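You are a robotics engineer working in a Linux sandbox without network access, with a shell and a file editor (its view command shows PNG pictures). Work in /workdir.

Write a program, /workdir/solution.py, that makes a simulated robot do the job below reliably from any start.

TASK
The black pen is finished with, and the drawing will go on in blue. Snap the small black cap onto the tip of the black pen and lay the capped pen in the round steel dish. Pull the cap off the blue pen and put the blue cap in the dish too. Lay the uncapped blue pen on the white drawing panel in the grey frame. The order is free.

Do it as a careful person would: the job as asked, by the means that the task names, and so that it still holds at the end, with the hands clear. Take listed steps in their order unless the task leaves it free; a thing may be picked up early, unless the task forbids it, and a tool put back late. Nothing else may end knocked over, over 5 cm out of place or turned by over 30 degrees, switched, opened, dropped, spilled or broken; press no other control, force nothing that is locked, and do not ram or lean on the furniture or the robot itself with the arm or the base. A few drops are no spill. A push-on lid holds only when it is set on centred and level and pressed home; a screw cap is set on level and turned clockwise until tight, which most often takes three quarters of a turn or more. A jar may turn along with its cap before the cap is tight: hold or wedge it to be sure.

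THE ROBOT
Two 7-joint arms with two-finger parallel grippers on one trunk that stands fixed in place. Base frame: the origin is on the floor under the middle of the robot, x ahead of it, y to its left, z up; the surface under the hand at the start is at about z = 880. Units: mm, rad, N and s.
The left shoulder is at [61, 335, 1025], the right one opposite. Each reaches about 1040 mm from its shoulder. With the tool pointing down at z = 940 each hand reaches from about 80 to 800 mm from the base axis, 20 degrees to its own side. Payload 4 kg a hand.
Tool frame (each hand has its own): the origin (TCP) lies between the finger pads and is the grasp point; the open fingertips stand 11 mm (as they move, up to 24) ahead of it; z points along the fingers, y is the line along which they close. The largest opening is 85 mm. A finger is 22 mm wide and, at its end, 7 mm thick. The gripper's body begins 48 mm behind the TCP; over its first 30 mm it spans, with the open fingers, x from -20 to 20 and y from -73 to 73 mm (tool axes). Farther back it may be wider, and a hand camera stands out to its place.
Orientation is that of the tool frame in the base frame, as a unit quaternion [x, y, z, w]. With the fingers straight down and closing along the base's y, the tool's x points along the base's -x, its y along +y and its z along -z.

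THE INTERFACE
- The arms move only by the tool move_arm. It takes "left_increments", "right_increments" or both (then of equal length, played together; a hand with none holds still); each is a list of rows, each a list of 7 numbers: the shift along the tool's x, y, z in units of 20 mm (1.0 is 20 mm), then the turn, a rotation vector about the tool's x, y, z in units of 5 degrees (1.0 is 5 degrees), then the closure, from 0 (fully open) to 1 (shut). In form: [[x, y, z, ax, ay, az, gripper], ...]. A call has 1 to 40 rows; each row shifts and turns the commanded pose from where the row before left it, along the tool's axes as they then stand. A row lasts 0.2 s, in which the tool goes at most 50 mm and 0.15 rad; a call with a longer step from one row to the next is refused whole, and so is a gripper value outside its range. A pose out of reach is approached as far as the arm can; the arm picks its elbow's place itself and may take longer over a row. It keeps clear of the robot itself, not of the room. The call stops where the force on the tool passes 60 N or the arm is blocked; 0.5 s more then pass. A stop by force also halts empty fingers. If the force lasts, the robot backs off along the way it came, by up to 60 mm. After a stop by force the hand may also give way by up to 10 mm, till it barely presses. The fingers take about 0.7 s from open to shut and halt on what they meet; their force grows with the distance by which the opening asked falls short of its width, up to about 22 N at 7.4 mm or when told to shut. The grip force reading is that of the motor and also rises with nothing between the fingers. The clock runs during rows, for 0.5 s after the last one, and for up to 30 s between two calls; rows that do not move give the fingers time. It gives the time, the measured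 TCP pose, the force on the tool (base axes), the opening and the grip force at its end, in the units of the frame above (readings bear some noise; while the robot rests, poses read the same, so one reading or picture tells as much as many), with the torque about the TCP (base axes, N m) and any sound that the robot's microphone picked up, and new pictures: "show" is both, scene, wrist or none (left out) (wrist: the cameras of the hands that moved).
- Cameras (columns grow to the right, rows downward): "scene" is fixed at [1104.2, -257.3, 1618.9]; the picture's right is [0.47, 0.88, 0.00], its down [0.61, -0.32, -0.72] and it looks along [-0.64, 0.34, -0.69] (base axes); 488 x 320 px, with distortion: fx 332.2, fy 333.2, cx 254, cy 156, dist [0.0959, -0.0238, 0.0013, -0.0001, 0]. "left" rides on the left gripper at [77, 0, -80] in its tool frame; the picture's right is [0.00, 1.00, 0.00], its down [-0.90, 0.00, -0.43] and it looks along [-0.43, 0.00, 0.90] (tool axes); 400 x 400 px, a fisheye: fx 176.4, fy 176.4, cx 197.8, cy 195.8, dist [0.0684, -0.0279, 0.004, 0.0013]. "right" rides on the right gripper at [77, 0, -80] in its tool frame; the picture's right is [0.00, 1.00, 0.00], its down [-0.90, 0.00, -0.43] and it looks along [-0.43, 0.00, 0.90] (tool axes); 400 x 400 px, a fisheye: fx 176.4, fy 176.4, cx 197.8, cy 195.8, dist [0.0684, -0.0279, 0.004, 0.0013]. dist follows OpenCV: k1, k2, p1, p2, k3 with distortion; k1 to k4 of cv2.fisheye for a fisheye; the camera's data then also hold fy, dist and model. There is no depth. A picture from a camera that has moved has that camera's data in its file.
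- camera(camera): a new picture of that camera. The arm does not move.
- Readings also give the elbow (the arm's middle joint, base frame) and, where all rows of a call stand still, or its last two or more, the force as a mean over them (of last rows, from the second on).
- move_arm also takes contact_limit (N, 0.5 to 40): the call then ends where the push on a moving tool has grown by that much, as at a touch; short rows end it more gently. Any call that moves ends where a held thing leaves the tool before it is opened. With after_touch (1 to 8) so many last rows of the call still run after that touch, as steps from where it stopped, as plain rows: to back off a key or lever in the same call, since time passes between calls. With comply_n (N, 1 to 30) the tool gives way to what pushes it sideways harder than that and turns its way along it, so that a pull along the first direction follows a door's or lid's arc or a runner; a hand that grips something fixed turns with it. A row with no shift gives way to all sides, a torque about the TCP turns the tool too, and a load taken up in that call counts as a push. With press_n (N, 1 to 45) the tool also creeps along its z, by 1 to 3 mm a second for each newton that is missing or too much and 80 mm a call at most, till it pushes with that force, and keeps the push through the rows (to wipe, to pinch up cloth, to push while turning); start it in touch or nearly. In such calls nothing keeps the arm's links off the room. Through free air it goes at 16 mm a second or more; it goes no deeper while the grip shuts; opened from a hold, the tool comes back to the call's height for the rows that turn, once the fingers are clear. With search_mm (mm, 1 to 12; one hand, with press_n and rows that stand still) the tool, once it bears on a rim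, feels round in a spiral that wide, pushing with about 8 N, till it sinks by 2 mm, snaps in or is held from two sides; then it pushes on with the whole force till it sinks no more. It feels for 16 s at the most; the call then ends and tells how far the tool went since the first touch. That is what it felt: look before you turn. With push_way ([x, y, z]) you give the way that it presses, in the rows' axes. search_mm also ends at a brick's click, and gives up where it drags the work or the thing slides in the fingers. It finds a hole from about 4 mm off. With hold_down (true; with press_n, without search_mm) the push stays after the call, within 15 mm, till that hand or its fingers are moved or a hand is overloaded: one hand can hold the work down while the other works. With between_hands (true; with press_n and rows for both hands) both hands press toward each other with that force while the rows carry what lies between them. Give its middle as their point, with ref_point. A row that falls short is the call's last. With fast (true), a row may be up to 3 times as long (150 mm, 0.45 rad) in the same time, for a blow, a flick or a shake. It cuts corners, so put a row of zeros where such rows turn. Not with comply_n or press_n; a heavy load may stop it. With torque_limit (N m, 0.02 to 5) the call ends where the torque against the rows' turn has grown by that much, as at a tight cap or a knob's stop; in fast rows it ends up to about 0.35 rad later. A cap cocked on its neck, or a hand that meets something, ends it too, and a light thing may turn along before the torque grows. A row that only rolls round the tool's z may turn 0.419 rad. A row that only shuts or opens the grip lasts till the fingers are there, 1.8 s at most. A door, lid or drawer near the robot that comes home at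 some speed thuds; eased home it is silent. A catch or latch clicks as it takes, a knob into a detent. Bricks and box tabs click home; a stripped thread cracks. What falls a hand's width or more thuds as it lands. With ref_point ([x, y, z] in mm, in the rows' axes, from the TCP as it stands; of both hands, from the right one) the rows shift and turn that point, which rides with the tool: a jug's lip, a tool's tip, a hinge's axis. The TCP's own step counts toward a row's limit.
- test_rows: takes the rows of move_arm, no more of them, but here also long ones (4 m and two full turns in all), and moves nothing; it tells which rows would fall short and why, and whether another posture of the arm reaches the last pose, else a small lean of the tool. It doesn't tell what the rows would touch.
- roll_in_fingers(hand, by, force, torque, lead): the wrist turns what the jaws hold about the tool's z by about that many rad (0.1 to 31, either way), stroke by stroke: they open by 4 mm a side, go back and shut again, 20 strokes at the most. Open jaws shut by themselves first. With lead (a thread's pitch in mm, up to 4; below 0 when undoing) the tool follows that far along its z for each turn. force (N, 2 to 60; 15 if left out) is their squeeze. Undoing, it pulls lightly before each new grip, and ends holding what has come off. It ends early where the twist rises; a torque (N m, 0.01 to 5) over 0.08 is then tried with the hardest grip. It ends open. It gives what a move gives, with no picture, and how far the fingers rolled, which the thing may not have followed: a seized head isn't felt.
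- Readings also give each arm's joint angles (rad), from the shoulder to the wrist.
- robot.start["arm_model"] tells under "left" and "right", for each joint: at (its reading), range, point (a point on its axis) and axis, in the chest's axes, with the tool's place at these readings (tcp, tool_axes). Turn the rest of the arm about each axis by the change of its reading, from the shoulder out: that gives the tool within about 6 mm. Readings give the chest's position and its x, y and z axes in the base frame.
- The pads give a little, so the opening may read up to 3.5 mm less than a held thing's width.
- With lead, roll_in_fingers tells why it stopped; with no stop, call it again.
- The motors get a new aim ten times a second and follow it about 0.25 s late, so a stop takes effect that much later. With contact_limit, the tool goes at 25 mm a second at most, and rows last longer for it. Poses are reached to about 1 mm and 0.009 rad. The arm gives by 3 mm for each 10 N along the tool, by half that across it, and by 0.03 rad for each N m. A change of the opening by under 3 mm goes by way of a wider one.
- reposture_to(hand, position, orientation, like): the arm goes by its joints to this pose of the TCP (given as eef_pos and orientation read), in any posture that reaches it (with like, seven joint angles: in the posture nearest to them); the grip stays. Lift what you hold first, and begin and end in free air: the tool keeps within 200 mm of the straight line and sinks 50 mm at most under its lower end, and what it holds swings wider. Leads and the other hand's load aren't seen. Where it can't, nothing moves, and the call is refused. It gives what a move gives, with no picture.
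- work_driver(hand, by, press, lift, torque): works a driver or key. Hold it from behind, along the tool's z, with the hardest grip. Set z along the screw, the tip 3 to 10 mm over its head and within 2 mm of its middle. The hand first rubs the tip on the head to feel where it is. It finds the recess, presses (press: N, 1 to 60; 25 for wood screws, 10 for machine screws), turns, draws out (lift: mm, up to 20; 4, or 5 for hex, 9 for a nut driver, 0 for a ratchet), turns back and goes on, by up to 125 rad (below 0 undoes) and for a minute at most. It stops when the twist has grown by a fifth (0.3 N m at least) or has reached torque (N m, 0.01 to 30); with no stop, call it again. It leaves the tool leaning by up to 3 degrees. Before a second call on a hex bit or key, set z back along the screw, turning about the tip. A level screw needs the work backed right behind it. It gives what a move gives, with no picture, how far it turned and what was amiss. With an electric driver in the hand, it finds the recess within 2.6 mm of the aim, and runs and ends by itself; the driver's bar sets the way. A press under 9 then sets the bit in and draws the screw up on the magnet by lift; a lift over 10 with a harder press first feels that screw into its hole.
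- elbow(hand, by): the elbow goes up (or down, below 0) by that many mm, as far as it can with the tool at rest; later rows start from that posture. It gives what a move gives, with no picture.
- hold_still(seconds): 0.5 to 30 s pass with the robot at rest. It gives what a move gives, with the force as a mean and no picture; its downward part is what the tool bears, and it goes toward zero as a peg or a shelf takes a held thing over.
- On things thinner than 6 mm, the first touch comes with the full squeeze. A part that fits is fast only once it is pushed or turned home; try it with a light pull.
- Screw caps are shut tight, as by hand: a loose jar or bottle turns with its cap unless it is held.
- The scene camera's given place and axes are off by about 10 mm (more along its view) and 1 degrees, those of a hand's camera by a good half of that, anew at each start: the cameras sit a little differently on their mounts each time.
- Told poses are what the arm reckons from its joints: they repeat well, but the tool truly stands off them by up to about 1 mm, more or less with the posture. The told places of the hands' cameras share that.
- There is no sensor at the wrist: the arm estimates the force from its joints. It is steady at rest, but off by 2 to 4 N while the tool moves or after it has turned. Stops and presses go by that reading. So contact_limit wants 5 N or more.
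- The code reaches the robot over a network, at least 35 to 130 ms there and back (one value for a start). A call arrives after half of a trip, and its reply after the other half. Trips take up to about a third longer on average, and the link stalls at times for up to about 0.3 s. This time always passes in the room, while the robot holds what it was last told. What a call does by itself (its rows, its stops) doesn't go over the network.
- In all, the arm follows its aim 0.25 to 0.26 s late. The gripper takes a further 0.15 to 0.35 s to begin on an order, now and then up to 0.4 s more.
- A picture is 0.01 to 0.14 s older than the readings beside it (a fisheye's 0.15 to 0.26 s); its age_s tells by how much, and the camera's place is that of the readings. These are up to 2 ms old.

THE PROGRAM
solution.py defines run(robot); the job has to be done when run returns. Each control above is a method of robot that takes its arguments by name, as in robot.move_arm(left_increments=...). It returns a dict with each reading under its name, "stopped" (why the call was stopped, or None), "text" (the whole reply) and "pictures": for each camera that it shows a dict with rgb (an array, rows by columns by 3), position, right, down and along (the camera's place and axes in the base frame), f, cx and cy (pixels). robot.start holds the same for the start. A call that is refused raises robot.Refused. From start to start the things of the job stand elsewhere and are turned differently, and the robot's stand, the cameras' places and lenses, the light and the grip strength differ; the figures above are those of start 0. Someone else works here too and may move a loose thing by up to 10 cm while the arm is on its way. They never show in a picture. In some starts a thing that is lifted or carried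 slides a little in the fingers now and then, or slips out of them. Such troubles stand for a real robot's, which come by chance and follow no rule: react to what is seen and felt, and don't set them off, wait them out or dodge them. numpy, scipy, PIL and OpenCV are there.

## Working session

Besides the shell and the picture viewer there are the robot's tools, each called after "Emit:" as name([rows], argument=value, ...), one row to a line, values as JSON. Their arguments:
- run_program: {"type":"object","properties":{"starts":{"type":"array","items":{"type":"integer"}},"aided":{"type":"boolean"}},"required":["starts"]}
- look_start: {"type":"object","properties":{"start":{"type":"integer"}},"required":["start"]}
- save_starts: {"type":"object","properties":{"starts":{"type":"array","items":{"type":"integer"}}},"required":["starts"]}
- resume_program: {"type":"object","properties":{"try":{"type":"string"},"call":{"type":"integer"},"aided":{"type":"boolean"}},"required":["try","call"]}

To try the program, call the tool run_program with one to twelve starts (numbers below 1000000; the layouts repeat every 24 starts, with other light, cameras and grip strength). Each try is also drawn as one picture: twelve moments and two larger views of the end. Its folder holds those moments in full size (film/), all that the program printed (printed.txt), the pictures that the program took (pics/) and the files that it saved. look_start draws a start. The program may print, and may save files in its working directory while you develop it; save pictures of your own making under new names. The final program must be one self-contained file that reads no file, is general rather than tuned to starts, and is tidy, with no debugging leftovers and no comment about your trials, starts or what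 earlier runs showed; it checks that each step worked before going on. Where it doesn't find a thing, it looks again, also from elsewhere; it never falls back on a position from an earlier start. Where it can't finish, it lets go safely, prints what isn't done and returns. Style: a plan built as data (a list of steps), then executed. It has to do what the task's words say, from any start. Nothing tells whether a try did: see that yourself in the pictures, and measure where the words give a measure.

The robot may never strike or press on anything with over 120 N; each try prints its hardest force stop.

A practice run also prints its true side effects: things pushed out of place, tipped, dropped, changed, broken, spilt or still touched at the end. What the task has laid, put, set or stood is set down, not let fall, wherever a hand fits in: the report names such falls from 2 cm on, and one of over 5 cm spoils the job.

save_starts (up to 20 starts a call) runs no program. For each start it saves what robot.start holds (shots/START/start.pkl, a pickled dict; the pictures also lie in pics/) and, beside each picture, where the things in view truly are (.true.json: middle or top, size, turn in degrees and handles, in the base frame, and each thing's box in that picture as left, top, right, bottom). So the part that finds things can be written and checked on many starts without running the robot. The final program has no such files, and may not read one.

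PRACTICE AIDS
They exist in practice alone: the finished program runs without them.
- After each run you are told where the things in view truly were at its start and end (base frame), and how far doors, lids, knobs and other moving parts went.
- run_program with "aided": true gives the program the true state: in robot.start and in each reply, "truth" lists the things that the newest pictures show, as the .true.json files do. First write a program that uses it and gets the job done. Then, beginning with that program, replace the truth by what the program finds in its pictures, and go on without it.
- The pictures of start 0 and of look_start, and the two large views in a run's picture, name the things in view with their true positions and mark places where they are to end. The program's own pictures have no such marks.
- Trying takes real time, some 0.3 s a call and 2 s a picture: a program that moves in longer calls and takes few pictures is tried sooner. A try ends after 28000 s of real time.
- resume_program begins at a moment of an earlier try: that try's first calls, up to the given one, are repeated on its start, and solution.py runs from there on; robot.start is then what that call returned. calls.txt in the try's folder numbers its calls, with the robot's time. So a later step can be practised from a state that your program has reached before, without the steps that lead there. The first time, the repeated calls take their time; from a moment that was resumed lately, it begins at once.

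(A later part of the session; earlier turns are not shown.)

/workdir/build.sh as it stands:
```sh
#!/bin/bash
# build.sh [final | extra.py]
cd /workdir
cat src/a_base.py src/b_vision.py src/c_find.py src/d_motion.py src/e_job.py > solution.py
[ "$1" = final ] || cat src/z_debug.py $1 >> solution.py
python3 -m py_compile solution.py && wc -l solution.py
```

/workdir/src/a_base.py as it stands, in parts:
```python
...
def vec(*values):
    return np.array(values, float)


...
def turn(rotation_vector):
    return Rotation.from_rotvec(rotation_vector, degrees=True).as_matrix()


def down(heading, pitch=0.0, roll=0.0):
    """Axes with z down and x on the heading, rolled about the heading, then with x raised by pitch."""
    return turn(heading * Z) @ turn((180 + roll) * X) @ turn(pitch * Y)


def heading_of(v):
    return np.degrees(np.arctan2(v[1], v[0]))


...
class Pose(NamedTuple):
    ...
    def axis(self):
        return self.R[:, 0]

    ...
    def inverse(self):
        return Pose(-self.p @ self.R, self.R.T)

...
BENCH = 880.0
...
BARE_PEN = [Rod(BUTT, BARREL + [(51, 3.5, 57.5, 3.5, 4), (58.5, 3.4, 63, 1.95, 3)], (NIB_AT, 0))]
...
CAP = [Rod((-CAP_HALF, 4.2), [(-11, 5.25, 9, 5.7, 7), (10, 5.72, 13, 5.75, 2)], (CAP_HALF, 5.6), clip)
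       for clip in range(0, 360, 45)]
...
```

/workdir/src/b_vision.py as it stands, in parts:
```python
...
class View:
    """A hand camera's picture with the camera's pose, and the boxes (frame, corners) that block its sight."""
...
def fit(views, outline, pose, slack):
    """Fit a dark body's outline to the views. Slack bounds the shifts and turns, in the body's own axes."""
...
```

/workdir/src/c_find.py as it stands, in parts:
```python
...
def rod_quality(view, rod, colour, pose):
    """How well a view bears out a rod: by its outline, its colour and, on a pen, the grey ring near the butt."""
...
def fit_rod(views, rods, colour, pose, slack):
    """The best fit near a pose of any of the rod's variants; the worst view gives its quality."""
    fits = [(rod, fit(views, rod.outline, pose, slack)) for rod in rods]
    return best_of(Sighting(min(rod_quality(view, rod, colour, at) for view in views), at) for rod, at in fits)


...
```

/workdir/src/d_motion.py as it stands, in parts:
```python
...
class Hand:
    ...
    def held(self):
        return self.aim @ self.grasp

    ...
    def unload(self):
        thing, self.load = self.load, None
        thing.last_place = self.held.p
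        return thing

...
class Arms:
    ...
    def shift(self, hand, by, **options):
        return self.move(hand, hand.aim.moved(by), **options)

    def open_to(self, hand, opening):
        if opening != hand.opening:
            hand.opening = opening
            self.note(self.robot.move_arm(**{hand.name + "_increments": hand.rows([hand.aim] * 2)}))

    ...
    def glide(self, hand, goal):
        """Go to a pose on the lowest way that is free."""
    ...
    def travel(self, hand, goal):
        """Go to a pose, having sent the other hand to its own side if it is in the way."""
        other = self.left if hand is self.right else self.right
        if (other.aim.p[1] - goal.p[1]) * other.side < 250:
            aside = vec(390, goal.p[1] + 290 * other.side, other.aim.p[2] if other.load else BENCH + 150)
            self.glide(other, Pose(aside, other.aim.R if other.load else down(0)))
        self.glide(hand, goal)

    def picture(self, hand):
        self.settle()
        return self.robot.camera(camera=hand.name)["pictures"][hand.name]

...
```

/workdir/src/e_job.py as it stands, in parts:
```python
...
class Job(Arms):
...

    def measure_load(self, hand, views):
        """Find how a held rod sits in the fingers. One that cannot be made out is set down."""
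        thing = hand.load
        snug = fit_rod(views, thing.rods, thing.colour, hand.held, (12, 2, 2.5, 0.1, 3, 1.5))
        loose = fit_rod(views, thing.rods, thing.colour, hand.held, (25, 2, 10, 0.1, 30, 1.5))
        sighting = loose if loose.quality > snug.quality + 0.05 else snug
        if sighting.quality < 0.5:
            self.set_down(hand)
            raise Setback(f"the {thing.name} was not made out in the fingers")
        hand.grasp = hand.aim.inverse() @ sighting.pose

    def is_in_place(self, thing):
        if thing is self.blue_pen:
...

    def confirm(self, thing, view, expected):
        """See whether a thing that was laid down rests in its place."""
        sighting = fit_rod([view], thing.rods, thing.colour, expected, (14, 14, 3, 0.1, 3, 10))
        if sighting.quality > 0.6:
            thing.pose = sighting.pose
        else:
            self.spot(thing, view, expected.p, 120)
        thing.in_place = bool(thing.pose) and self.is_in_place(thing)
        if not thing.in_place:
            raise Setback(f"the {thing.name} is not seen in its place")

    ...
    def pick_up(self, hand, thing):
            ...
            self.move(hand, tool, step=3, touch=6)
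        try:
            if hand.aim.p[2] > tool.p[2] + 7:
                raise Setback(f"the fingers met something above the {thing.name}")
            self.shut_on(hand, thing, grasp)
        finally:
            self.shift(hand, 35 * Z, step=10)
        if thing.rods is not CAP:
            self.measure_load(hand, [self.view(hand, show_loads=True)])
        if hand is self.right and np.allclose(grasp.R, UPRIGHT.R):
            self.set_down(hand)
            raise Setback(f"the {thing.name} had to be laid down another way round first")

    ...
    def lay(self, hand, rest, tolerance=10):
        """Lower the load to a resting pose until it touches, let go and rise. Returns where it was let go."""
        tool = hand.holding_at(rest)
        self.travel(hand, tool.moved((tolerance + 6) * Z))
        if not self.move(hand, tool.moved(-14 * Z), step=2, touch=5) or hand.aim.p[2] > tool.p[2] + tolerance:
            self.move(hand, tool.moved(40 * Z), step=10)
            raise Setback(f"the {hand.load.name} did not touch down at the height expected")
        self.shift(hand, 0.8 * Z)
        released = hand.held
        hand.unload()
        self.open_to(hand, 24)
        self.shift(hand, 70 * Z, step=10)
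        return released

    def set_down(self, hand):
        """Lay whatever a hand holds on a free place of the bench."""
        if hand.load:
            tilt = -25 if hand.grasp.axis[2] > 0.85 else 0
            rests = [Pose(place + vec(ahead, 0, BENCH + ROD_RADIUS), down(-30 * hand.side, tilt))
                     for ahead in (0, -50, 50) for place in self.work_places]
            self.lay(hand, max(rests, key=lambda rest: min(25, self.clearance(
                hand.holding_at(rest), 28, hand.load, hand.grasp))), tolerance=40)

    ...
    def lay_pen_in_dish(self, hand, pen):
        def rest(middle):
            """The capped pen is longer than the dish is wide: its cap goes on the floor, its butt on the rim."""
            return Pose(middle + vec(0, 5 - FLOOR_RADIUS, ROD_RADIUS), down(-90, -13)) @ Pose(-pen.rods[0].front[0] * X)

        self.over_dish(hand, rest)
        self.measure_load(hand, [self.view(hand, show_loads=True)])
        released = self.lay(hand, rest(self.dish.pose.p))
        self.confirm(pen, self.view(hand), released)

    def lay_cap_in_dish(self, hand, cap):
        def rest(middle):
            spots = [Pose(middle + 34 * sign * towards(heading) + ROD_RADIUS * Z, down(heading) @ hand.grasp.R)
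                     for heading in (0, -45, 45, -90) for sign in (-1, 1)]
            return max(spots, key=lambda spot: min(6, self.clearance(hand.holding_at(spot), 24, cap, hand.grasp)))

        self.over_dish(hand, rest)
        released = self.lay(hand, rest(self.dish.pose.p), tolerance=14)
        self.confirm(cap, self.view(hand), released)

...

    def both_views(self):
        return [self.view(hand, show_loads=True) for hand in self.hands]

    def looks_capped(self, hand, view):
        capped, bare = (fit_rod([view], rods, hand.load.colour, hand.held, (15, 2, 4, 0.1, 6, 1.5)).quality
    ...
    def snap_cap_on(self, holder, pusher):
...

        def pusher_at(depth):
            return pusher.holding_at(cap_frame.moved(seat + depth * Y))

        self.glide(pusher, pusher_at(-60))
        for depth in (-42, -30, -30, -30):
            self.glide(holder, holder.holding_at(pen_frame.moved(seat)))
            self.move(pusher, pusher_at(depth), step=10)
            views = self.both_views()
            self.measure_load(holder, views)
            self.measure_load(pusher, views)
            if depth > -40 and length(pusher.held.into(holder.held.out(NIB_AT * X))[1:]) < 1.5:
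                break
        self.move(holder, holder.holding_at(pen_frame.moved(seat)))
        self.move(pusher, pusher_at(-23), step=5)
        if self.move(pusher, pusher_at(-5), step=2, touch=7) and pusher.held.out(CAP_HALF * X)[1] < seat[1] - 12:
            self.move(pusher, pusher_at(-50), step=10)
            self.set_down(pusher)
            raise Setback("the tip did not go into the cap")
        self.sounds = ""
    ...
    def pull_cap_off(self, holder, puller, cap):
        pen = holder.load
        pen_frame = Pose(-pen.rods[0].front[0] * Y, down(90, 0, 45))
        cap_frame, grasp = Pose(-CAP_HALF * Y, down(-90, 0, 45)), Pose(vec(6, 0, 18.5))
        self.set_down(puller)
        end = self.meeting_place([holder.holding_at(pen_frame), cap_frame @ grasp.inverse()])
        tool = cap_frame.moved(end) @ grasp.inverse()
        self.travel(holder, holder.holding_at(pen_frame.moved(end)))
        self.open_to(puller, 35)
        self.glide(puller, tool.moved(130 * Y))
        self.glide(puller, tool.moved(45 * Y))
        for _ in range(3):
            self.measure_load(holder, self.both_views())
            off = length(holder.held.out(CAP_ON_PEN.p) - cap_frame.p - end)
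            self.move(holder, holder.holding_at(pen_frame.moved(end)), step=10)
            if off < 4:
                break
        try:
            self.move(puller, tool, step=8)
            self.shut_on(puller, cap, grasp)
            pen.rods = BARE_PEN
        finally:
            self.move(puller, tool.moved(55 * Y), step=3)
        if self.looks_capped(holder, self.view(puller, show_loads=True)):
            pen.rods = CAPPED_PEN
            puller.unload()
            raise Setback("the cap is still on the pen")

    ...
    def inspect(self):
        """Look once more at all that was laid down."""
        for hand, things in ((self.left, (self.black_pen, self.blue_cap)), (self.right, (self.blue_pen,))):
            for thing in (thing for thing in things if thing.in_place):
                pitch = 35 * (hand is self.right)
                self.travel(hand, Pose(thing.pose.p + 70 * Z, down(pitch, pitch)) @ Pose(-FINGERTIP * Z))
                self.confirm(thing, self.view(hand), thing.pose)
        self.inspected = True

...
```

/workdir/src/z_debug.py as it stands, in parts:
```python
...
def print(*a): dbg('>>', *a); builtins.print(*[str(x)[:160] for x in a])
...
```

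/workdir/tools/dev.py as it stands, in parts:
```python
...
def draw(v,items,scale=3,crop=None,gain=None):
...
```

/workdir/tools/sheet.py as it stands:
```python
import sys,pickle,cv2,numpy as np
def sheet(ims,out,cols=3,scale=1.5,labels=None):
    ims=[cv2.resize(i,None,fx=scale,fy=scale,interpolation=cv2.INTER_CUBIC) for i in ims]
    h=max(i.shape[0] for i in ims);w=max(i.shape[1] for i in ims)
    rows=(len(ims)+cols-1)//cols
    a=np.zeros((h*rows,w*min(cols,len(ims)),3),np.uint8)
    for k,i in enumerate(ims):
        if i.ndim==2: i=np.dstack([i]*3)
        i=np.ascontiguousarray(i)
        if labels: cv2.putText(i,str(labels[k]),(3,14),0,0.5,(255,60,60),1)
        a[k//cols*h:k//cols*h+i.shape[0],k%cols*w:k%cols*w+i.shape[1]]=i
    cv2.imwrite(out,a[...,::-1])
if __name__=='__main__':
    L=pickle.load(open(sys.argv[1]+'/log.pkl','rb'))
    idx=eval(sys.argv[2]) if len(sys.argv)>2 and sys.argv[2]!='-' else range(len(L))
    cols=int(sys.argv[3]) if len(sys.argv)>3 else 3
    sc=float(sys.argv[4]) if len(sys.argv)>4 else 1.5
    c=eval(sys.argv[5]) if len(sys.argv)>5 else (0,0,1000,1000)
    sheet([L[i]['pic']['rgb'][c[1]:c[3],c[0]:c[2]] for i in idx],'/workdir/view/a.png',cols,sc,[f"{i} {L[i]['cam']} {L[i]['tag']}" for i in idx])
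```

```bash
cd /workdir && sed 's/ \[(\[.*//' runs/012_start3/out.txt | cut -c1-230 | head -150
```

```text
== calibrate the left camera t0 call None
== calibrate the right camera t8 call 3
== look over the bench t18 call 6
 view 0 right [ 400.4 -110.5 1089.2] call 10
    find_rod 0.96 [507.   -0.1 884. ] h-0.4 t-0.2
    find_rod 0.97 [ 506.8 -251.6  881.6] h-0.8 t-0.8
    find_rod 0.99 [ 448.  -130.2  893.5] h18.7 t-90.0
 view 1 left [ 399.9  270.1 1090.3] call 14
    find_dish 0.83 [475.  431.6 893. ] h0.0 t0.0
 view 2 right [ 599.6  -60.5 1030.7] call 18
    find_panel 0.83 [747.8  74.6 885. ] h90.0 t0.0
== pick up the black pen t31 call 18
  t33 ([399.7, 269.6, 1090.4], [2.3, 1.2, 0.6], 28.1) ([599.6, -60.6, 1030.8], [2.7, -0.9, -1.6], 85.1)  
 view 3 left [477.4   1.2 955.5] call 30
    find_rod 0.90 [507.7  -0.8 886. ] h-0.3 t-0.1
 view 4 left [507.4  -1.3 929.5] call 34
    fit_rod 0.89 [508.2  -0.7 886.5] h-0.2 t-0.4
  t47 ([508.8, -0.6, 903.8], [-2.3, 2.6, 1.0], 28.1) ([390.4, -290.4, 1030.5], [2.7, -1.5, -2.7], 85.1) TOUCH 
  t51 ([508.7, -0.9, 905.1], [-0.2, 1.4, -0.5], 10.8) ([390.4, -290.4, 1030.5], [2.8, -1.3, -2.8], 85.1)  
 view 5 left [508.2  -0.5 939.6] call 43
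    fit_rod 0.97 [507.5  -0.5 920.6] h-0.0 t-1.0
    fit_rod 0.98 [507.3  -0.5 919.8] h-0.0 t-1.6
    grasp left [-0.7  0.1 19. ] h0.0 t1.0 change [-0.7  0.1 -0.3] [-0. -1.  0.]
== pick up the black cap t53 call 43
  t55 ([508.2, -0.5, 939.7], [0.0, 1.2, -0.2], 10.8) ([390.4, -290.5, 1030.5], [2.8, -1.3, -2.9], 28.4)  
 view 6 right [ 444.2 -123.   971.4] call 53
    find_rod 0.97 [ 450.6 -131.5  893.4] h-32.6 t-90.0
 view 7 right [ 450.7 -123.1  939.4] call 57
    fit_rod 0.92 [ 450.1 -130.9  893.7] h-151.8 t-90.0
  t71 ([390.4, 166.8, 939.5], [-1.3, 1.3, 0.6], 10.8) ([450.4, -123.5, 916.5], [0.0, 0.0, 0.5], 11.5)  
== snap the black cap onto the black pen t72 call 62
 view 8 left [418.4  17.8 947.5] call 67
 view 9 right [ 437.9 -109.6  940.3] call 69
    fit_rod 0.71 [431.6  18.1 934.2] h-90.4 t0.4
    fit_rod 0.71 [431.6  18.1 934.2] h-90.4 t0.4
    grasp left [-0.6  0.1 18.7] h-0.2 t0.4 change [ 0.1  0.  -0.3] [ 0.   0.6 -0.2]
    fit_rod 0.62 [433.2 -87.2 935.6] h89.4 t0.8
    fit_rod 0.62 [433.1 -87.2 935.6] h89.1 t1.1
    grasp right [ 1.3 -0.1 23.3] h-0.3 t69.3 change [-0.2 -0.1 -1.4] [-0.   0.7 -0.1]
 view 10 left [418.9  18.2 947.2] call 73
 view 11 right [437.3 -96.5 939.3] call 75
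    fit_rod 0.86 [431.9  18.7 933.9] h-89.9 t0.1
    fit_rod 0.86 [431.9  18.7 933.9] h-89.9 t0.1
    grasp left [-0.5  0.1 18.6] h-0.2 t0.3 change [ 0.1 -0.  -0.1] [ 0.   0.1 -0. ]
    fit_rod 0.86 [432.1 -74.2 934.3] h90.5 t0.0
    fit_rod 0.86 [432.1 -74.2 934.3] h90.5 t0.0
    grasp right [ 1.3 -0.1 23.4] h-0.8 t69.3 change [ 0.1 -0.   0. ] [-0.  -0.  -0.2]
  t99 ([421.3, 25.6, 945.9], [0.7, 12.7, -0.1], 10.8) ([439.7, -58.3, 937.2], [-0.2, -10.8, -0.9], 11.5)  {'heard': 'snap'}
  t100 ([421.2, 27.2, 945.3], [-0.3, 15.9, 0.9], 10.8) ([440.0, -56.8, 936.6], [0.8, -13.7, -1.3], 11.5)  
  t102 ([419.9, 18.8, 946.7], [-0.1, 3.8, -1.6], 10.8) ([437.8, -65.6, 938.1], [0.4, -2.1, 0.2], 11.5)  
  t103 ([419.6, 17.8, 947.4], [0.4, 1.1, 0.6], 10.8) ([437.7, -63.9, 938.3], [-0.1, 0.6, -0.9], 34.7)  
 view 12 left [419.5  17.8 947.3] call 85
    fit_rod 0.85 [433.1  19.7 933.9] h-90.4 t0.0
    fit_rod 0.52 [432.8  18.4 934.1] h-90.2 t-0.3
== lay the black pen in the dish t105 call 85
 view 13 left [474.4 457.6 956.3] call 89
    find_dish 0.74 [476.3 432.2 893.1] h0.0 t0.0
 view 14 left [474.4 457.6 956.2] call 91
    fit_rod 0.76 [474.3 459.9 937.4] h-90.0 t-0.5
    fit_rod 0.59 [473.6 460.  943. ] h-90.5 t4.5
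    grasp left [-2.2  0.1 18.8] h-0.1 t0.1 change [-1.7  0.   0.2] [-0.   0.1  0.1]
  t119 ([476.9, 442.6, 934.6], [0.1, -1.0, 2.0], 10.8) ([437.1, -124.5, 938.3], [0.6, 0.8, 0.2], 34.7) TOUCH 
  t122 ([476.8, 442.5, 934.7], [-0.4, -0.5, 1.2], 23.6) ([437.1, -124.5, 938.3], [0.6, 0.7, 0.0], 34.7)  
 view 15 left [ 476.6  442.  1004.8] call 101
    fit_rod 0.80 [476.8 448.1 916.8] h-90.2 t-12.2
== pick up the blue pen t125 call 101
  t126 ([476.6, 442.0, 1004.9], [0.4, -1.0, 0.4], 23.6) ([437.1, -124.5, 938.3], [0.5, 0.5, -0.4], 28.1)  
 view 16 right [ 500.9 -250.9  957.9] call 106
    find_rod 0.92 [ 506.7 -250.   884.6] h-0.2 t-0.3
 view 17 right [ 500.8 -250.1  930. ] call 110
    fit_rod 0.91 [ 506.7 -249.9  884.7] h-0.2 t-0.4
  t139 ([476.6, 442.0, 1004.9], [0.0, -1.0, 0.9], 23.6) ([500.5, -250.2, 905.7], [-0.4, 0.6, -0.2], 28.1) TOUCH 
  t142 ([476.6, 442.0, 1004.9], [-0.8, -0.6, 0.6], 23.6) ([500.5, -250.0, 906.8], [-0.5, 0.9, -0.1], 10.8)  
 view 18 right [ 500.3 -250.   942. ] call 119
    fit_rod 0.95 [ 506.3 -250.   920.6] h-0.5 t0.1
    fit_rod 0.95 [ 506.4 -250.   920.5] h-0.6 t-0.0
    grasp right [-7.4 -0.  21. ] h-0.0 t35.0 change [-0.2 -0.   0.2] [ 0.  0. -0.]
== pull the cap off the blue pen t144 call 119
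  t152 ([476.6, 442.0, 1004.9], [1.0, -1.2, 1.4], 34.7) ([447.2, -172.5, 949.4], [0.3, -1.3, -4.0], 10.8)  
 view 19 left [419.3 -52.  947.2] call 127
 view 20 right [ 447.2 -172.5  949.4] call 129
    fit_rod 0.89 [ 432.1 -166.3  934.5] h90.3 t-0.3
    fit_rod 0.89 [ 432.1 -166.3  934.5] h90.3 t-0.3
    grasp right [-6.9 -0.1 21. ] h-0.0 t35.0 change [ 0.4 -0.1 -0.3] [-0. -0.  0.]
  t165 ([418.9, -97.7, 947.5], [0.6, 1.3, 2.0], 11.5) ([446.7, -172.8, 948.1], [-0.8, -3.0, -4.5], 10.8)  
  t169 ([419.2, -43.0, 948.1], [0.8, -0.7, 1.8], 11.5) ([446.9, -173.3, 948.4], [0.3, -1.9, -3.2], 10.8)  {'heard': 'pop'}
 view 21 left [419.  -43.2 947.6] call 135
    fit_rod 0.59 [ 432.1 -179.2  933.4] h89.5 t0.4
    fit_rod 0.95 [ 432.2 -165.2  933.6] h89.6 t0.4
== lay the blue pen on the drawing panel t170 call 135
  t173 ([397.4, 181.1, 948.0], [0.3, -1.0, 1.9], 11.5) ([446.9, -173.2, 948.4], [0.2, -2.1, -3.1], 10.8)  {'left hand out of reach, approached as far as the arm can': 'row 9 (row 9: joint 4 at its end (1 is at the shoulder); short
>> lay the blue pen on the drawing panel: the left hand did not get to its aim
== lay the blue pen on the drawing panel t174 call 137
  t176 ([398.0, 183.7, 947.9], [1.1, 0.6, 2.5], 11.5) ([446.9, -173.3, 948.4], [0.2, -2.1, -2.9], 10.8)  {'left hand out of reach, approached as far as the arm can': 'row 1 (row 1: joint 4 at its end (1 is at the shoulder); short 
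>> lay the blue pen on the drawing panel: the left hand did not get to its aim
== lay the blue pen on the drawing panel t177 call 139
  t179 ([398.0, 190.8, 949.4], [0.6, 0.7, 1.5], 11.5) ([446.8, -173.3, 948.3], [0.2, -1.8, -2.8], 10.8)  {'left hand out of reach, approached as far as the arm can': 'row 1 (row 1: joint 4 at its end (1 is at the shoulder); short 
>> lay the blue pen on the drawing panel: the left hand did not get to its aim
== lay the blue pen on the drawing panel t180 call 141
  t181 ([398.3, 194.4, 949.9], [0.8, 1.1, 3.2], 11.5) ([447.0, -173.3, 948.3], [0.2, -1.7, -3.1], 10.8)  {'left hand out of reach, approached as far as the arm can': 'row 1 (row 1: joint 4 at its end (1 is at the shoulder); short 
>> lay the blue pen on the drawing panel: the left hand did not get to its aim
== lay the blue pen on the drawing panel t182 call 143
  t182 ([398.1, 198.0, 950.4], [0.3, 0.3, 0.8], 11.5) ([447.1, -173.2, 948.3], [-0.2, -2.3, -2.7], 10.8)  {'left hand out of reach, approached as far as the arm can': 'row 1 (row 1: joint 4 at its end (1 is at the shoulder); short
>> lay the blue pen on the drawing panel: the left hand did not get to its aim
== lay the blue pen on the drawing panel t184 call 145
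  t184 ([398.3, 201.0, 952.1], [2.1, 1.6, 1.0], 11.5) ([447.1, -173.3, 948.3], [-0.3, -2.2, -2.7], 10.8)  {'left hand out of reach, approached as far as the arm can': 'row 1 (row 1: joint 4 at its end (1 is at the shoulder); short
>> lay the blue pen on the drawing panel: the left hand did not get to its aim
== withdraw the left hand t186 call 147
  t197 ([426.2, -87.5, 905.5], [0.3, -0.4, 1.3], 11.5) ([390.2, -376.6, 948.2], [-0.1, -2.8, -4.1], 10.8) TOUCH 
  t200 ([425.9, -87.6, 906.6], [1.2, -1.4, -0.7], 24.8) ([390.2, -376.6, 948.2], [0.0, -2.8, -4.2], 10.8)  
== withdraw the right hand t205 call 155
  t214 ([379.3, 220.1, 1080.1], [1.6, -1.1, 0.5], 24.8) ([427.4, -92.5, 917.3], [-0.3, 0.2, 1.7], 10.8) TOUCH 
  t217 ([379.3, 220.1, 1080.1], [1.6, -1.0, 1.0], 24.8) ([427.4, -92.6, 917.4], [-0.3, 0.0, 0.4], 23.9)  
== check that all lies in its place t222 call 162
 view 22 left [ 476.3  448.8 1010. ] call 165
    fit_rod 0.89 [475.2 447.3 914.8] h-90.8 t-13.5
== withdraw the left hand t225 call 165
== withdraw the right hand t228 call 166
>> Not done: pick up the blue pen; lay the blue pen on the drawing panel; pick up the blue cap; lay the blue cap in the dish
cpu 18 calls 167 views 23
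```

```bash
cd /workdir && cat >> tools/dev.py <<'E'
def log(run):
    out=[]
    with open(glob.glob(f'/workdir/runs/{run}/log.pkl')[-1],'rb') as f:
        while True:
            try: l=pickle.load(f)
            except EOFError: return out
            v=View(l['pic'],Pose(*l['camera']),[(Pose(*a),b) for a,b in l['blockers']]);v.l=l;v.step=l['step'];v.cam=l['cam'];v.n=len(out)
            v.held={h:Pose(*p) for h,(n,p) in l['held'].items()};v.tool={h:Pose(*p) for h,p in l['tools'].items()}
            out.append(v)
E
cat > tools/show.py <<'E'
exec(open('/workdir/tools/dev.py').read())
L=log(sys.argv[1]);idx=eval(sys.argv[2]);c=eval(sys.argv[5]) if len(sys.argv)>5 else (0,0,400,400)
sheet([L[i].picture['rgb'][c[1]:c[3],c[0]:c[2]] for i in idx],'/workdir/view/a.png',int(sys.argv[3]),float(sys.argv[4]),[f'{i} {L[i].cam} {L[i].step[:22]}' for i in idx])
E
python3 - <<'E'
exec(open('/workdir/tools/dev.py').read())
L=log('012_start3');ims=[]
for a in (8,10):
    V=L[a:a+2];it=[]
    for h,rods in (('left',BARE_PEN),('right',CAP)):
        fs=[(r,fit(V,r.outline,V[0].held[h],(12,2,2.5,.1,3,1.5))) for r in rods]
        q=[[rod_quality(v,r,'black',p) for v in V] for r,p in fs];print(np.array(q).T)
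        r,p=fs[np.min(q,1).argmax()];it.append((r.outline,p))
    for v in V: ims.append(draw(v,it,3.5,(100,290)))
sheet(ims,'view/a.png',4,1)
E
```

```text
[[0.96]
 [0.71]]
[[0.62 0.53 0.59 0.57 0.54 0.44 0.59 0.59]
 [0.86 0.97 0.87 0.9  0.83 0.92 0.82 0.82]]
[[0.96]
 [0.86]]
[[0.93 0.71 0.75 0.73 0.61 0.67 0.75 0.71]
 [0.86 0.91 0.91 0.92 0.86 0.87 0.85 0.86]]
```

View /workdir/view/a.png

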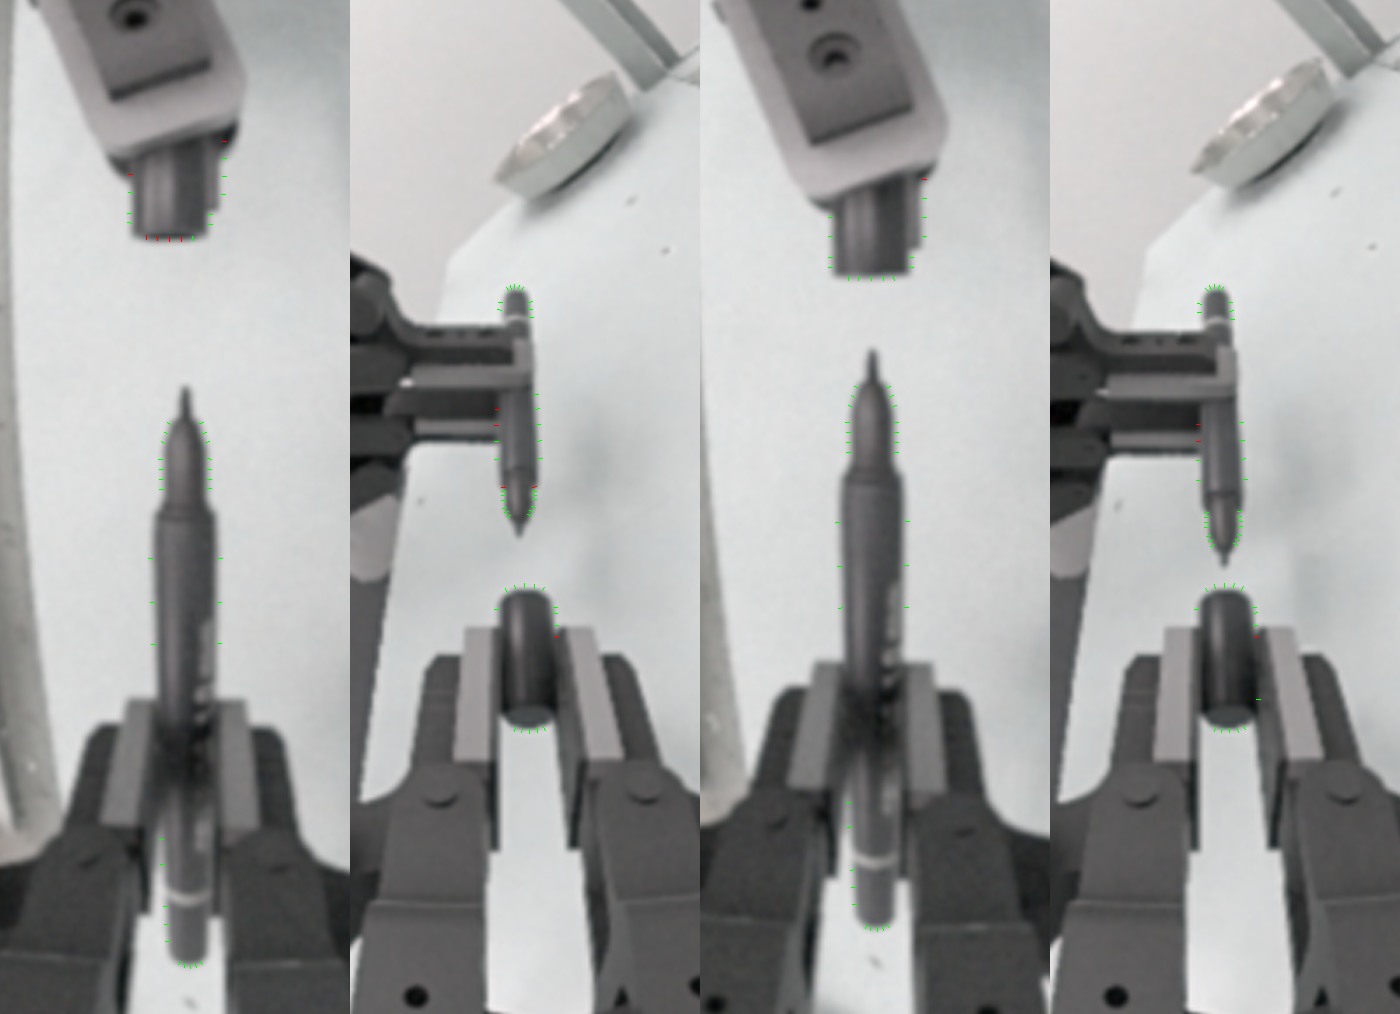

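```bash
cd /workdir && python3 - <<'E'
s=open('src/e_job.py').read()
def rep(a,b):
    global s
    assert s.count(a)==1,(a,s.count(a));s=s.replace(a,b)
rep('''    def measure_load(self, hand, views):
        """Find how a held rod sits in the fingers. One that cannot be made out is set down."""
        thing = hand.load
        snug = fit_rod(views, thing.rods, thing.colour, hand.held, (12, 2, 2.5, 0.1, 3, 1.5))
        loose = fit_rod(views, thing.rods, thing.colour, hand.held, (25, 2, 10, 0.1, 30, 1.5))
''','''    def measure_load(self, hand, watcher):
        """Find, with the watcher's camera, how a rod sits in the fingers. One that is not made out is set down."""
        thing, views = hand.load, [self.view(watcher, show_loads=True)]
        snug = fit_rod(views, thing.rods, thing.colour, hand.held, (12, 1.2, 3, 0.1, 3, 1))
        loose = fit_rod(views, thing.rods, thing.colour, hand.held, (25, 1.2, 10, 0.1, 30, 1))
''')
rep('''        hand.grasp = hand.aim.inverse() @ sighting.pose
''','''        grasp = hand.aim.inverse() @ sighting.pose
        hand.grasp = Pose(grasp.p * (1, 0, 1), turn(-heading_of(grasp.axis[::2]) * Y))
''')
s=s.replace("self.measure_load(hand, [self.view(hand, show_loads=True)])","self.measure_load(hand, hand)")
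rep('''    def both_views(self):
        return [self.view(hand, show_loads=True) for hand in self.hands]

''','')
rep('''            views = self.both_views()
            self.measure_load(holder, views)
            self.measure_load(pusher, views)
''','''            self.measure_load(holder, pusher)
            self.measure_load(pusher, holder)
''')
rep("self.measure_load(holder, self.both_views())","self.measure_load(holder, puller)")
rep('''        released = hand.held
        hand.unload()
        self.open_to(hand, 24)
        self.shift(hand, 70 * Z, step=10)
        return released
''','''        hand.unload().pose = hand.held
        self.open_to(hand, 24)
        self.shift(hand, 70 * Z, step=10)
''')
rep(" let go and rise. Returns where it was let go."," let go and rise.")
s=s.replace("released = self.lay(","self.lay(")
s=s.replace("self.confirm(pen, self.view(hand), released)","self.confirm(hand, pen)").replace("self.confirm(cap, self.view(hand), released)","self.confirm(hand, cap)").replace("self.confirm(thing, self.view(hand), thing.pose)","self.confirm(hand, thing)")
rep('''    def confirm(self, thing, view, expected):
        """See whether a thing that was laid down rests in its place."""
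''','''    def confirm(self, hand, thing):
        """See whether a thing that was laid down rests in its place."""
        view, expected = self.view(hand), thing.pose
''')
open('src/e_job.py','w').write(s)
s=open('src/d_motion.py').read()
rep('''            aside = vec(390, goal.p[1] + 290 * other.side, other.aim.p[2] if other.load else BENCH + 150)
            self.glide(other, Pose(aside, other.aim.R if other.load else down(0)))
''','''            aside = vec(410, goal.p[1] + 280 * other.side, BENCH + (62 if other.load else 150))
            self.glide(other, Pose(aside, down(-45 * other.side) @ other.grasp.R.T if other.load else down(0)))
''')
open('src/d_motion.py','w').write(s)
E
./build.sh
```

```text
1143 solution.py
```

Emit:
run_program(starts=[10,11,13,14,16,4], aided=true)

```text
start 10: the program ran to its end; ended at 239 s after 170 calls; force stops 0; side effects: none; picture: runs/013_start10/film.png
truly, at the start (base frame, mm): pen middle [509.0, 49.0, 885.0], turned -90.0 degrees; steel parts dish middle [402.0, 426.0, 901.0], turned 73.0 degrees; pen middle [508.0, -200.0, 886.0], turned -90.0 degrees; white drawing panel top [748.0, 124.0, 885.0], turned -90.0 degrees; pen cap middle [450.0, -81.0, 893.0], turned -90.0 degrees; wavy front clamp lever middle [641.0, 315.0, 894.0], turned to -0.0 degrees (shut 0.0, open 90.0); wavy contour stand middle [669.0, 346.0, 1019.0], turned -135.0 degrees; pen cap middle [571.0, -201.0, 885.0], turned -90.0 degrees; wavy rear clamp lever middle [691.0, 365.0, 894.0], turned to -0.0 degrees (shut 0.0, open 90.0); white drawing panel middle [748.0, 117.0, 884.0], turned -90.0 degrees; drawing frame middle [750.0, 125.0, 883.0], turned -90.0 degrees; spiral front clamp lever middle [741.0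, 365.0, 894.0], turned to -0.0 degrees (shut 0.0, open 90.0); spiral contour stand middle [769.0, 396.0, 1029.0], turned -135.0 degrees; pen middle [759.0, 217.0, 894.0], turned 107.0 degrees
truly, at the end (base frame, mm): pen middle [401.0, 440.0, 915.0], turned 169.0 degrees; steel parts dish middle [401.0, 426.0, 901.0], turned 74.0 degrees; pen middle [749.0, 86.0, 890.0], turned -57.0 degrees; white drawing panel top [748.0, 124.0, 885.0], turned -90.0 degrees; pen cap middle [402.0, 380.0, 902.0], turned -179.0 degrees; pen cap middle [367.0, 428.0, 899.0], turned -90.0 degrees; wavy front clamp lever middle [641.0, 315.0, 894.0], turned to -0.0 degrees (shut 0.0, open 90.0); wavy contour stand middle [669.0, 346.0, 1019.0], turned -135.0 degrees; wavy rear clamp lever middle [691.0, 365.0, 894.0], turned to -0.0 degrees (shut 0.0, open 90.0); pen cap middle [680.0, -423.0, 893.0], turned -70.0 degrees; white drawing panel middle [748.0, 117.0, 884.0], turned -90.0 degrees; drawing frame middle [750.0, 125.0, 883.0], turned -90.0 degrees; spiral front clamp lever middle [741.0, 365.0, 894.0], turned to -0.0 degrees (shut 0.0, open 90.0); spiral contour stand middle [769.0, 396.0, 1029.0], turned -135.0 degrees; ruler middle [622.0, -528.0, 882.0], turned -88.0 degrees
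truly, parts that move: wavy front clamp lever turns from 0 (shut) to 90 (open) degrees: -0 at the start, -0 to -0 on the way, -0 at the end; wavy rear clamp lever turns from 0 (shut) to 90 (open) degrees: -0 at the start, -0 to -0 on the way, -0 at the end; spiral front clamp lever turns from 0 (shut) to 90 (open) degrees: -0 at the start, -0 to -0 on the way, -0 at the end; spiral rear clamp lever turns from 0 (shut) to 90 (open) degrees: -0 at the start, -0 to -0 on the way, -0 at the end
The job is done.

start 11: the program ran to its end; ended at 228 s after 167 calls; force stops 0; side effects: none; picture: runs/013_start11/film.png
truly, at the start (base frame, mm): pen middle [509.0, 49.0, 885.0], turned -90.0 degrees; steel parts dish middle [438.0, 466.0, 901.0], turned -150.0 degrees; pen middle [508.0, -200.0, 886.0], turned -90.0 degrees; white drawing panel top [748.0, 124.0, 885.0], turned -90.0 degrees; pen cap middle [450.0, -81.0, 893.0], turned -90.0 degrees; wavy front clamp lever middle [641.0, 315.0, 894.0], turned to -0.0 degrees (shut 0.0, open 90.0); wavy contour stand middle [669.0, 346.0, 1019.0], turned -135.0 degrees; pen cap middle [571.0, -201.0, 885.0], turned -90.0 degrees; wavy rear clamp lever middle [691.0, 365.0, 894.0], turned to -0.0 degrees (shut 0.0, open 90.0); spiral contour stand middle [769.0, 396.0, 1029.0], turned -135.0 degrees
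truly, at the end (base frame, mm): pen middle [439.0, 481.0, 915.0], turned 168.0 degrees; steel parts dish middle [438.0, 466.0, 901.0], turned -150.0 degrees; pen middle [751.0, 85.0, 890.0], turned -56.0 degrees; white drawing panel top [748.0, 124.0, 885.0], turned -90.0 degrees; pen cap middle [438.0, 420.0, 902.0], turned 180.0 degrees; pen cap middle [404.0, 469.0, 899.0], turned -90.0 degrees; wavy front clamp lever middle [641.0, 315.0, 894.0], turned to -0.0 degrees (shut 0.0, open 90.0); wavy contour stand middle [669.0, 346.0, 1019.0], turned -135.0 degrees; wavy rear clamp lever middle [691.0, 365.0, 894.0], turned to -0.0 degrees (shut 0.0, open 90.0); pen cap middle [680.0, -423.0, 893.0], turned -70.0 degrees; white drawing panel middle [748.0, 117.0, 884.0], turned -90.0 degrees; drawing frame middle [750.0, 125.0, 883.0], turned -90.0 degrees; spiral front clamp lever middle [741.0, 365.0, 894.0], turned to -0.0 degrees (shut 0.0, open 90.0); spiral contour stand middle [769.0, 396.0, 1029.0], turned -135.0 degrees; ruler middle [622.0, -528.0, 882.0], turned -88.0 degrees
truly, parts that move: wavy front clamp lever turns from 0 (shut) to 90 (open) degrees: -0 at the start, -0 to -0 on the way, -0 at the end; wavy rear clamp lever turns from 0 (shut) to 90 (open) degrees: -0 at the start, -0 to -0 on the way, -0 at the end; spiral front clamp lever turns from 0 (shut) to 90 (open) degrees: -0 at the start, -0 to -0 on the way, -0 at the end; spiral rear clamp lever turns from 0 (shut) to 90 (open) degrees: -0 at the start, -0 to -0 on the way, -0 at the end
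The job is done.

start 13: the program ran to its end; ended at 368 s after 286 calls; force stops 0; side effects: none; picture: runs/013_start13/film.png
truly, at the start (base frame, mm): pen middle [509.0, 49.0, 885.0], turned -90.0 degrees; steel parts dish middle [487.0, 305.0, 901.0], turned -140.0 degrees; pen middle [508.0, -200.0, 886.0], turned -90.0 degrees; white drawing panel top [748.0, 124.0, 885.0], turned -90.0 degrees; pen cap middle [450.0, -81.0, 893.0], turned -90.0 degrees; wavy front clamp lever middle [641.0, 315.0, 894.0], turned to -0.0 degrees (shut 0.0, open 90.0); wavy contour stand middle [669.0, 346.0, 1019.0], turned -135.0 degrees; pen cap middle [571.0, -201.0, 885.0], turned -90.0 degrees; wavy rear clamp lever middle [691.0, 365.0, 894.0], turned to -0.0 degrees (shut 0.0, open 90.0); spiral front clamp lever middle [741.0, 365.0, 894.0], turned to -0.0 degrees (shut 0.0, open 90.0); spiral contour stand middle [769.0, 396.0, 1029.0], turned -135.0 degrees; drawing frame middle [750.0, 125.0, 883.0], turned -90.0 degrees; white drawing panel middle [748.0, 117.0, 884.0], turned -90.0 degrees; pen middle [759.0, 217.0, 894.0], turned 107.0 degrees
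truly, at the end (base frame, mm): pen middle [487.0, 320.0, 915.0], turned 169.0 degrees; steel parts dish middle [487.0, 306.0, 901.0], turned -139.0 degrees; pen middle [436.0, -88.0, 885.0], turned -60.0 degrees; white drawing panel top [748.0, 124.0, 885.0], turned -90.0 degrees; pen cap middle [434.0, -169.0, 885.0], turned -120.0 degrees; pen cap middle [488.0, 260.0, 902.0], turned -179.0 degrees; wavy front clamp lever middle [641.0, 315.0, 894.0], turned to -0.0 degrees (shut 0.0, open 90.0); wavy contour stand middle [669.0, 346.0, 1019.0], turned -135.0 degrees; wavy rear clamp lever middle [691.0, 365.0, 894.0], turned to -0.0 degrees (shut 0.0, open 90.0); pen cap middle [680.0, -423.0, 893.0], turned -70.0 degrees; white drawing panel middle [748.0, 117.0, 884.0], turned -90.0 degrees; drawing frame middle [750.0, 125.0, 883.0], turned -90.0 degrees; spiral front clamp lever middle [741.0, 365.0, 894.0], turned to -0.0 degrees (shut 0.0, open 90.0); spiral contour stand middle [769.0, 396.0, 1029.0], turned -135.0 degrees; ruler middle [622.0, -528.0, 882.0], turned -88.0 degrees
truly, parts that move: wavy front clamp lever turns from 0 (shut) to 90 (open) degrees: -0 at the start, -0 to -0 on the way, -0 at the end; wavy rear clamp lever turns from 0 (shut) to 90 (open) degrees: -0 at the start, -0 to -0 on the way, -0 at the end; spiral front clamp lever turns from 0 (shut) to 90 (open) degrees: -0 at the start, -0 to -0 on the way, -0 at the end; spiral rear clamp lever turns from 0 (shut) to 90 (open) degrees: -0 at the start, -0 to -0 on the way, -0 at the end
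lay the blue pen on the drawing panel: the blue pen was not made out in the fingers
pick up the blue pen: the blue pen was not made out in the fingers
pick up the blue pen: the blue pen was not made out in the fingers
pick up the blue pen: the blue pen was not made out in the fingers
pick up the blue pen: the blue pen was not made out in the fingers
pick up the blue pen: the blue pen was not made out in the fingers
Not done: pick up the blue pen; lay the blue pen on the drawing panel; pick up the blue cap; lay the blue cap in the dish

start 14: the program ran to its end; ended at 221 s after 167 calls; force stops 0; side effects: none; picture: runs/013_start14/film.png
truly, at the start (base frame, mm): pen middle [509.0, 49.0, 885.0], turned -90.0 degrees; steel parts dish middle [399.0, 461.0, 901.0], turned 116.0 degrees; pen middle [508.0, -200.0, 886.0], turned -90.0 degrees; white drawing panel top [748.0, 124.0, 885.0], turned -90.0 degrees; pen cap middle [450.0, -81.0, 893.0], turned -90.0 degrees; wavy front clamp lever middle [641.0, 315.0, 894.0], turned to -0.0 degrees (shut 0.0, open 90.0); wavy contour stand middle [669.0, 346.0, 1019.0], turned -135.0 degrees; pen cap middle [571.0, -201.0, 885.0], turned -90.0 degrees; wavy rear clamp lever middle [691.0, 365.0, 894.0], turned to -0.0 degrees (shut 0.0, open 90.0); white drawing panel middle [748.0, 117.0, 884.0], turned -90.0 degrees; drawing frame middle [750.0, 125.0, 883.0], turned -90.0 degrees; spiral front clamp lever middle [741.0, 365.0, 894.0], turned to -0.0 degrees (shut 0.0, open 90.0); spiral contour stand middle [769.0, 396.0, 1029.0], turned -135.0 degrees; pen middle [759.0, 217.0, 894.0], turned 107.0 degrees
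truly, at the end (base frame, mm): pen middle [399.0, 476.0, 915.0], turned 166.0 degrees; steel parts dish middle [399.0, 461.0, 901.0], turned 116.0 degrees; pen middle [751.0, 85.0, 890.0], turned -57.0 degrees; white drawing panel top [748.0, 124.0, 885.0], turned -90.0 degrees; pen cap middle [398.0, 415.0, 902.0], turned 178.0 degrees; pen cap middle [365.0, 464.0, 899.0], turned -90.0 degrees; wavy front clamp lever middle [641.0, 315.0, 894.0], turned to -0.0 degrees (shut 0.0, open 90.0); wavy contour stand middle [669.0, 346.0, 1019.0], turned -135.0 degrees; wavy rear clamp lever middle [691.0, 365.0, 894.0], turned to -0.0 degrees (shut 0.0, open 90.0); pen cap middle [680.0, -423.0, 893.0], turned -70.0 degrees; white drawing panel middle [748.0, 117.0, 884.0], turned -90.0 degrees; drawing frame middle [750.0, 125.0, 883.0], turned -90.0 degrees; spiral front clamp lever middle [741.0, 365.0, 894.0], turned to -0.0 degrees (shut 0.0, open 90.0); spiral contour stand middle [769.0, 396.0, 1029.0], turned -135.0 degrees; ruler middle [622.0, -528.0, 882.0], turned -88.0 degrees; pen middle [759.0, 217.0, 894.0], turned 107.0 degrees
truly, parts that move: wavy front clamp lever turns from 0 (shut) to 90 (open) degrees: -0 at the start, -0 to -0 on the way, -0 at the end; wavy rear clamp lever turns from 0 (shut) to 90 (open) degrees: -0 at the start, -0 to -0 on the way, -0 at the end; spiral front clamp lever turns from 0 (shut) to 90 (open) degrees: -0 at the start, -0 to -0 on the way, -0 at the end; spiral rear clamp lever turns from 0 (shut) to 90 (open) degrees: -0 at the start, -0 to -0 on the way, -0 at the end
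The job is done.

start 16: the program ran to its end; ended at 238 s after 175 calls; force stops 0; side effects: none; picture: runs/013_start16/film.png
truly, at the start (base frame, mm): pen middle [559.0, 99.0, 885.0], turned -90.0 degrees; steel parts dish middle [485.0, 350.0, 901.0], turned 40.0 degrees; pen middle [558.0, -150.0, 886.0], turned -90.0 degrees; white drawing panel top [798.0, 174.0, 885.0], turned -90.0 degrees; pen cap middle [500.0, -31.0, 893.0], turned -90.0 degrees; main switch middle [356.0, -120.0, 785.0], turned to 90.0 degrees (shut 0.0, open 90.0); pen cap middle [621.0, -151.0, 885.0], turned -90.0 degrees; light knob middle [355.0, -220.0, 785.0], turned to 90.0 degrees (shut 0.0, open 90.0); wavy front clamp lever middle [691.0, 365.0, 894.0], turned to -0.0 degrees (shut 0.0, open 90.0); wavy contour stand middle [719.0, 396.0, 1019.0], turned -135.0 degrees
truly, at the end (base frame, mm): pen middle [485.0, 365.0, 915.0], turned 168.0 degrees; steel parts dish middle [485.0, 350.0, 901.0], turned 40.0 degrees; pen middle [800.0, 136.0, 890.0], turned -55.0 degrees; white drawing panel top [798.0, 174.0, 885.0], turned -90.0 degrees; pen cap middle [484.0, 304.0, 902.0], turned 180.0 degrees; pen cap middle [450.0, 355.0, 899.0], turned -90.0 degrees; wavy front clamp lever middle [691.0, 365.0, 894.0], turned to -0.0 degrees (shut 0.0, open 90.0); wavy contour stand middle [719.0, 396.0, 1019.0], turned -135.0 degrees; pen cap middle [730.0, -373.0, 893.0], turned -70.0 degrees; ruler middle [672.0, -478.0, 882.0], turned -88.0 degrees
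truly, parts that move: main switch turns from 0 (shut) to 90 (open) degrees: 90 at the start, 90 to 90 on the way, 90 at the end; light knob turns from 0 (shut) to 90 (open) degrees: 90 at the start, 90 to 90 on the way, 90 at the end; wavy front clamp lever turns from 0 (shut) to 90 (open) degrees: -0 at the start, -0 to -0 on the way, -0 at the end; wavy rear clamp lever turns from 0 (shut) to 90 (open) degrees: -0 at the start, -0 to -0 on the way, -0 at the end; spiral front clamp lever turns from 0 (shut) to 90 (open) degrees: -0 at the start, -0 to -0 on the way, -0 at the end; spiral rear clamp lever turns from 0 (shut) to 90 (open) degrees: -0 at the start, -0 to -0 on the way, -0 at the end
The job is done.

start 4: the program ran to its end; ended at 366 s after 286 calls; force stops 0; side effects: none; picture: runs/013_start4/film.png
truly, at the start (base frame, mm): pen middle [559.0, 49.0, 885.0], turned -90.0 degrees; steel parts dish middle [471.0, 226.0, 901.0], turned 163.0 degrees; pen middle [558.0, -200.0, 886.0], turned -90.0 degrees; white drawing panel top [798.0, 124.0, 885.0], turned -90.0 degrees; pen cap middle [500.0, -81.0, 893.0], turned -90.0 degrees; pen cap middle [621.0, -201.0, 885.0], turned -90.0 degrees; wavy front clamp lever middle [691.0, 315.0, 894.0], turned to -0.0 degrees (shut 0.0, open 90.0); wavy contour stand middle [719.0, 346.0, 1019.0], turned -135.0 degrees; wavy rear clamp lever middle [741.0, 365.0, 894.0], turned to -0.0 degrees (shut 0.0, open 90.0); pen cap middle [730.0, -423.0, 893.0], turned -70.0 degrees; white drawing panel middle [798.0, 117.0, 884.0], turned -90.0 degrees; drawing frame middle [800.0, 125.0, 883.0], turned -90.0 degrees
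truly, at the end (base frame, mm): pen middle [471.0, 240.0, 915.0], turned 169.0 degrees; steel parts dish middle [471.0, 226.0, 901.0], turned 163.0 degrees; pen middle [481.0, -90.0, 885.0], turned -60.0 degrees; white drawing panel top [798.0, 124.0, 885.0], turned -90.0 degrees; pen cap middle [471.0, 180.0, 902.0], turned 175.0 degrees; pen cap middle [481.0, -169.0, 885.0], turned -121.0 degrees; wavy front clamp lever middle [691.0, 315.0, 894.0], turned to -0.0 degrees (shut 0.0, open 90.0); wavy contour stand middle [719.0, 346.0, 1019.0], turned -135.0 degrees; wavy rear clamp lever middle [741.0, 365.0, 894.0], turned to -0.0 degrees (shut 0.0, open 90.0); pen cap middle [730.0, -423.0, 893.0], turned -70.0 degrees
truly, parts that move: wavy front clamp lever turns from 0 (shut) to 90 (open) degrees: -0 at the start, -0 to -0 on the way, -0 at the end; wavy rear clamp lever turns from 0 (shut) to 90 (open) degrees: -0 at the start, -0 to -0 on the way, -0 at the end; spiral front clamp lever turns from 0 (shut) to 90 (open) degrees: -0 at the start, -0 to -0 on the way, -0 at the end; spiral rear clamp lever turns from 0 (shut) to 90 (open) degrees: -0 at the start, -0 to -0 on the way, -0 at the end
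lay the blue pen on the drawing panel: the blue pen was not made out in the fingers
pick up the blue pen: the blue pen was not made out in the fingers
pick up the blue pen: the blue pen was not made out in the fingers
pick up the blue pen: the blue pen was not made out in the fingers
pick up the blue pen: the blue pen was not made out in the fingers
pick up the blue pen: the blue pen was not made out in the fingers
Not done: pick up the blue pen; lay the blue pen on the drawing panel; pick up the blue cap; lay the blue cap in the dish
```

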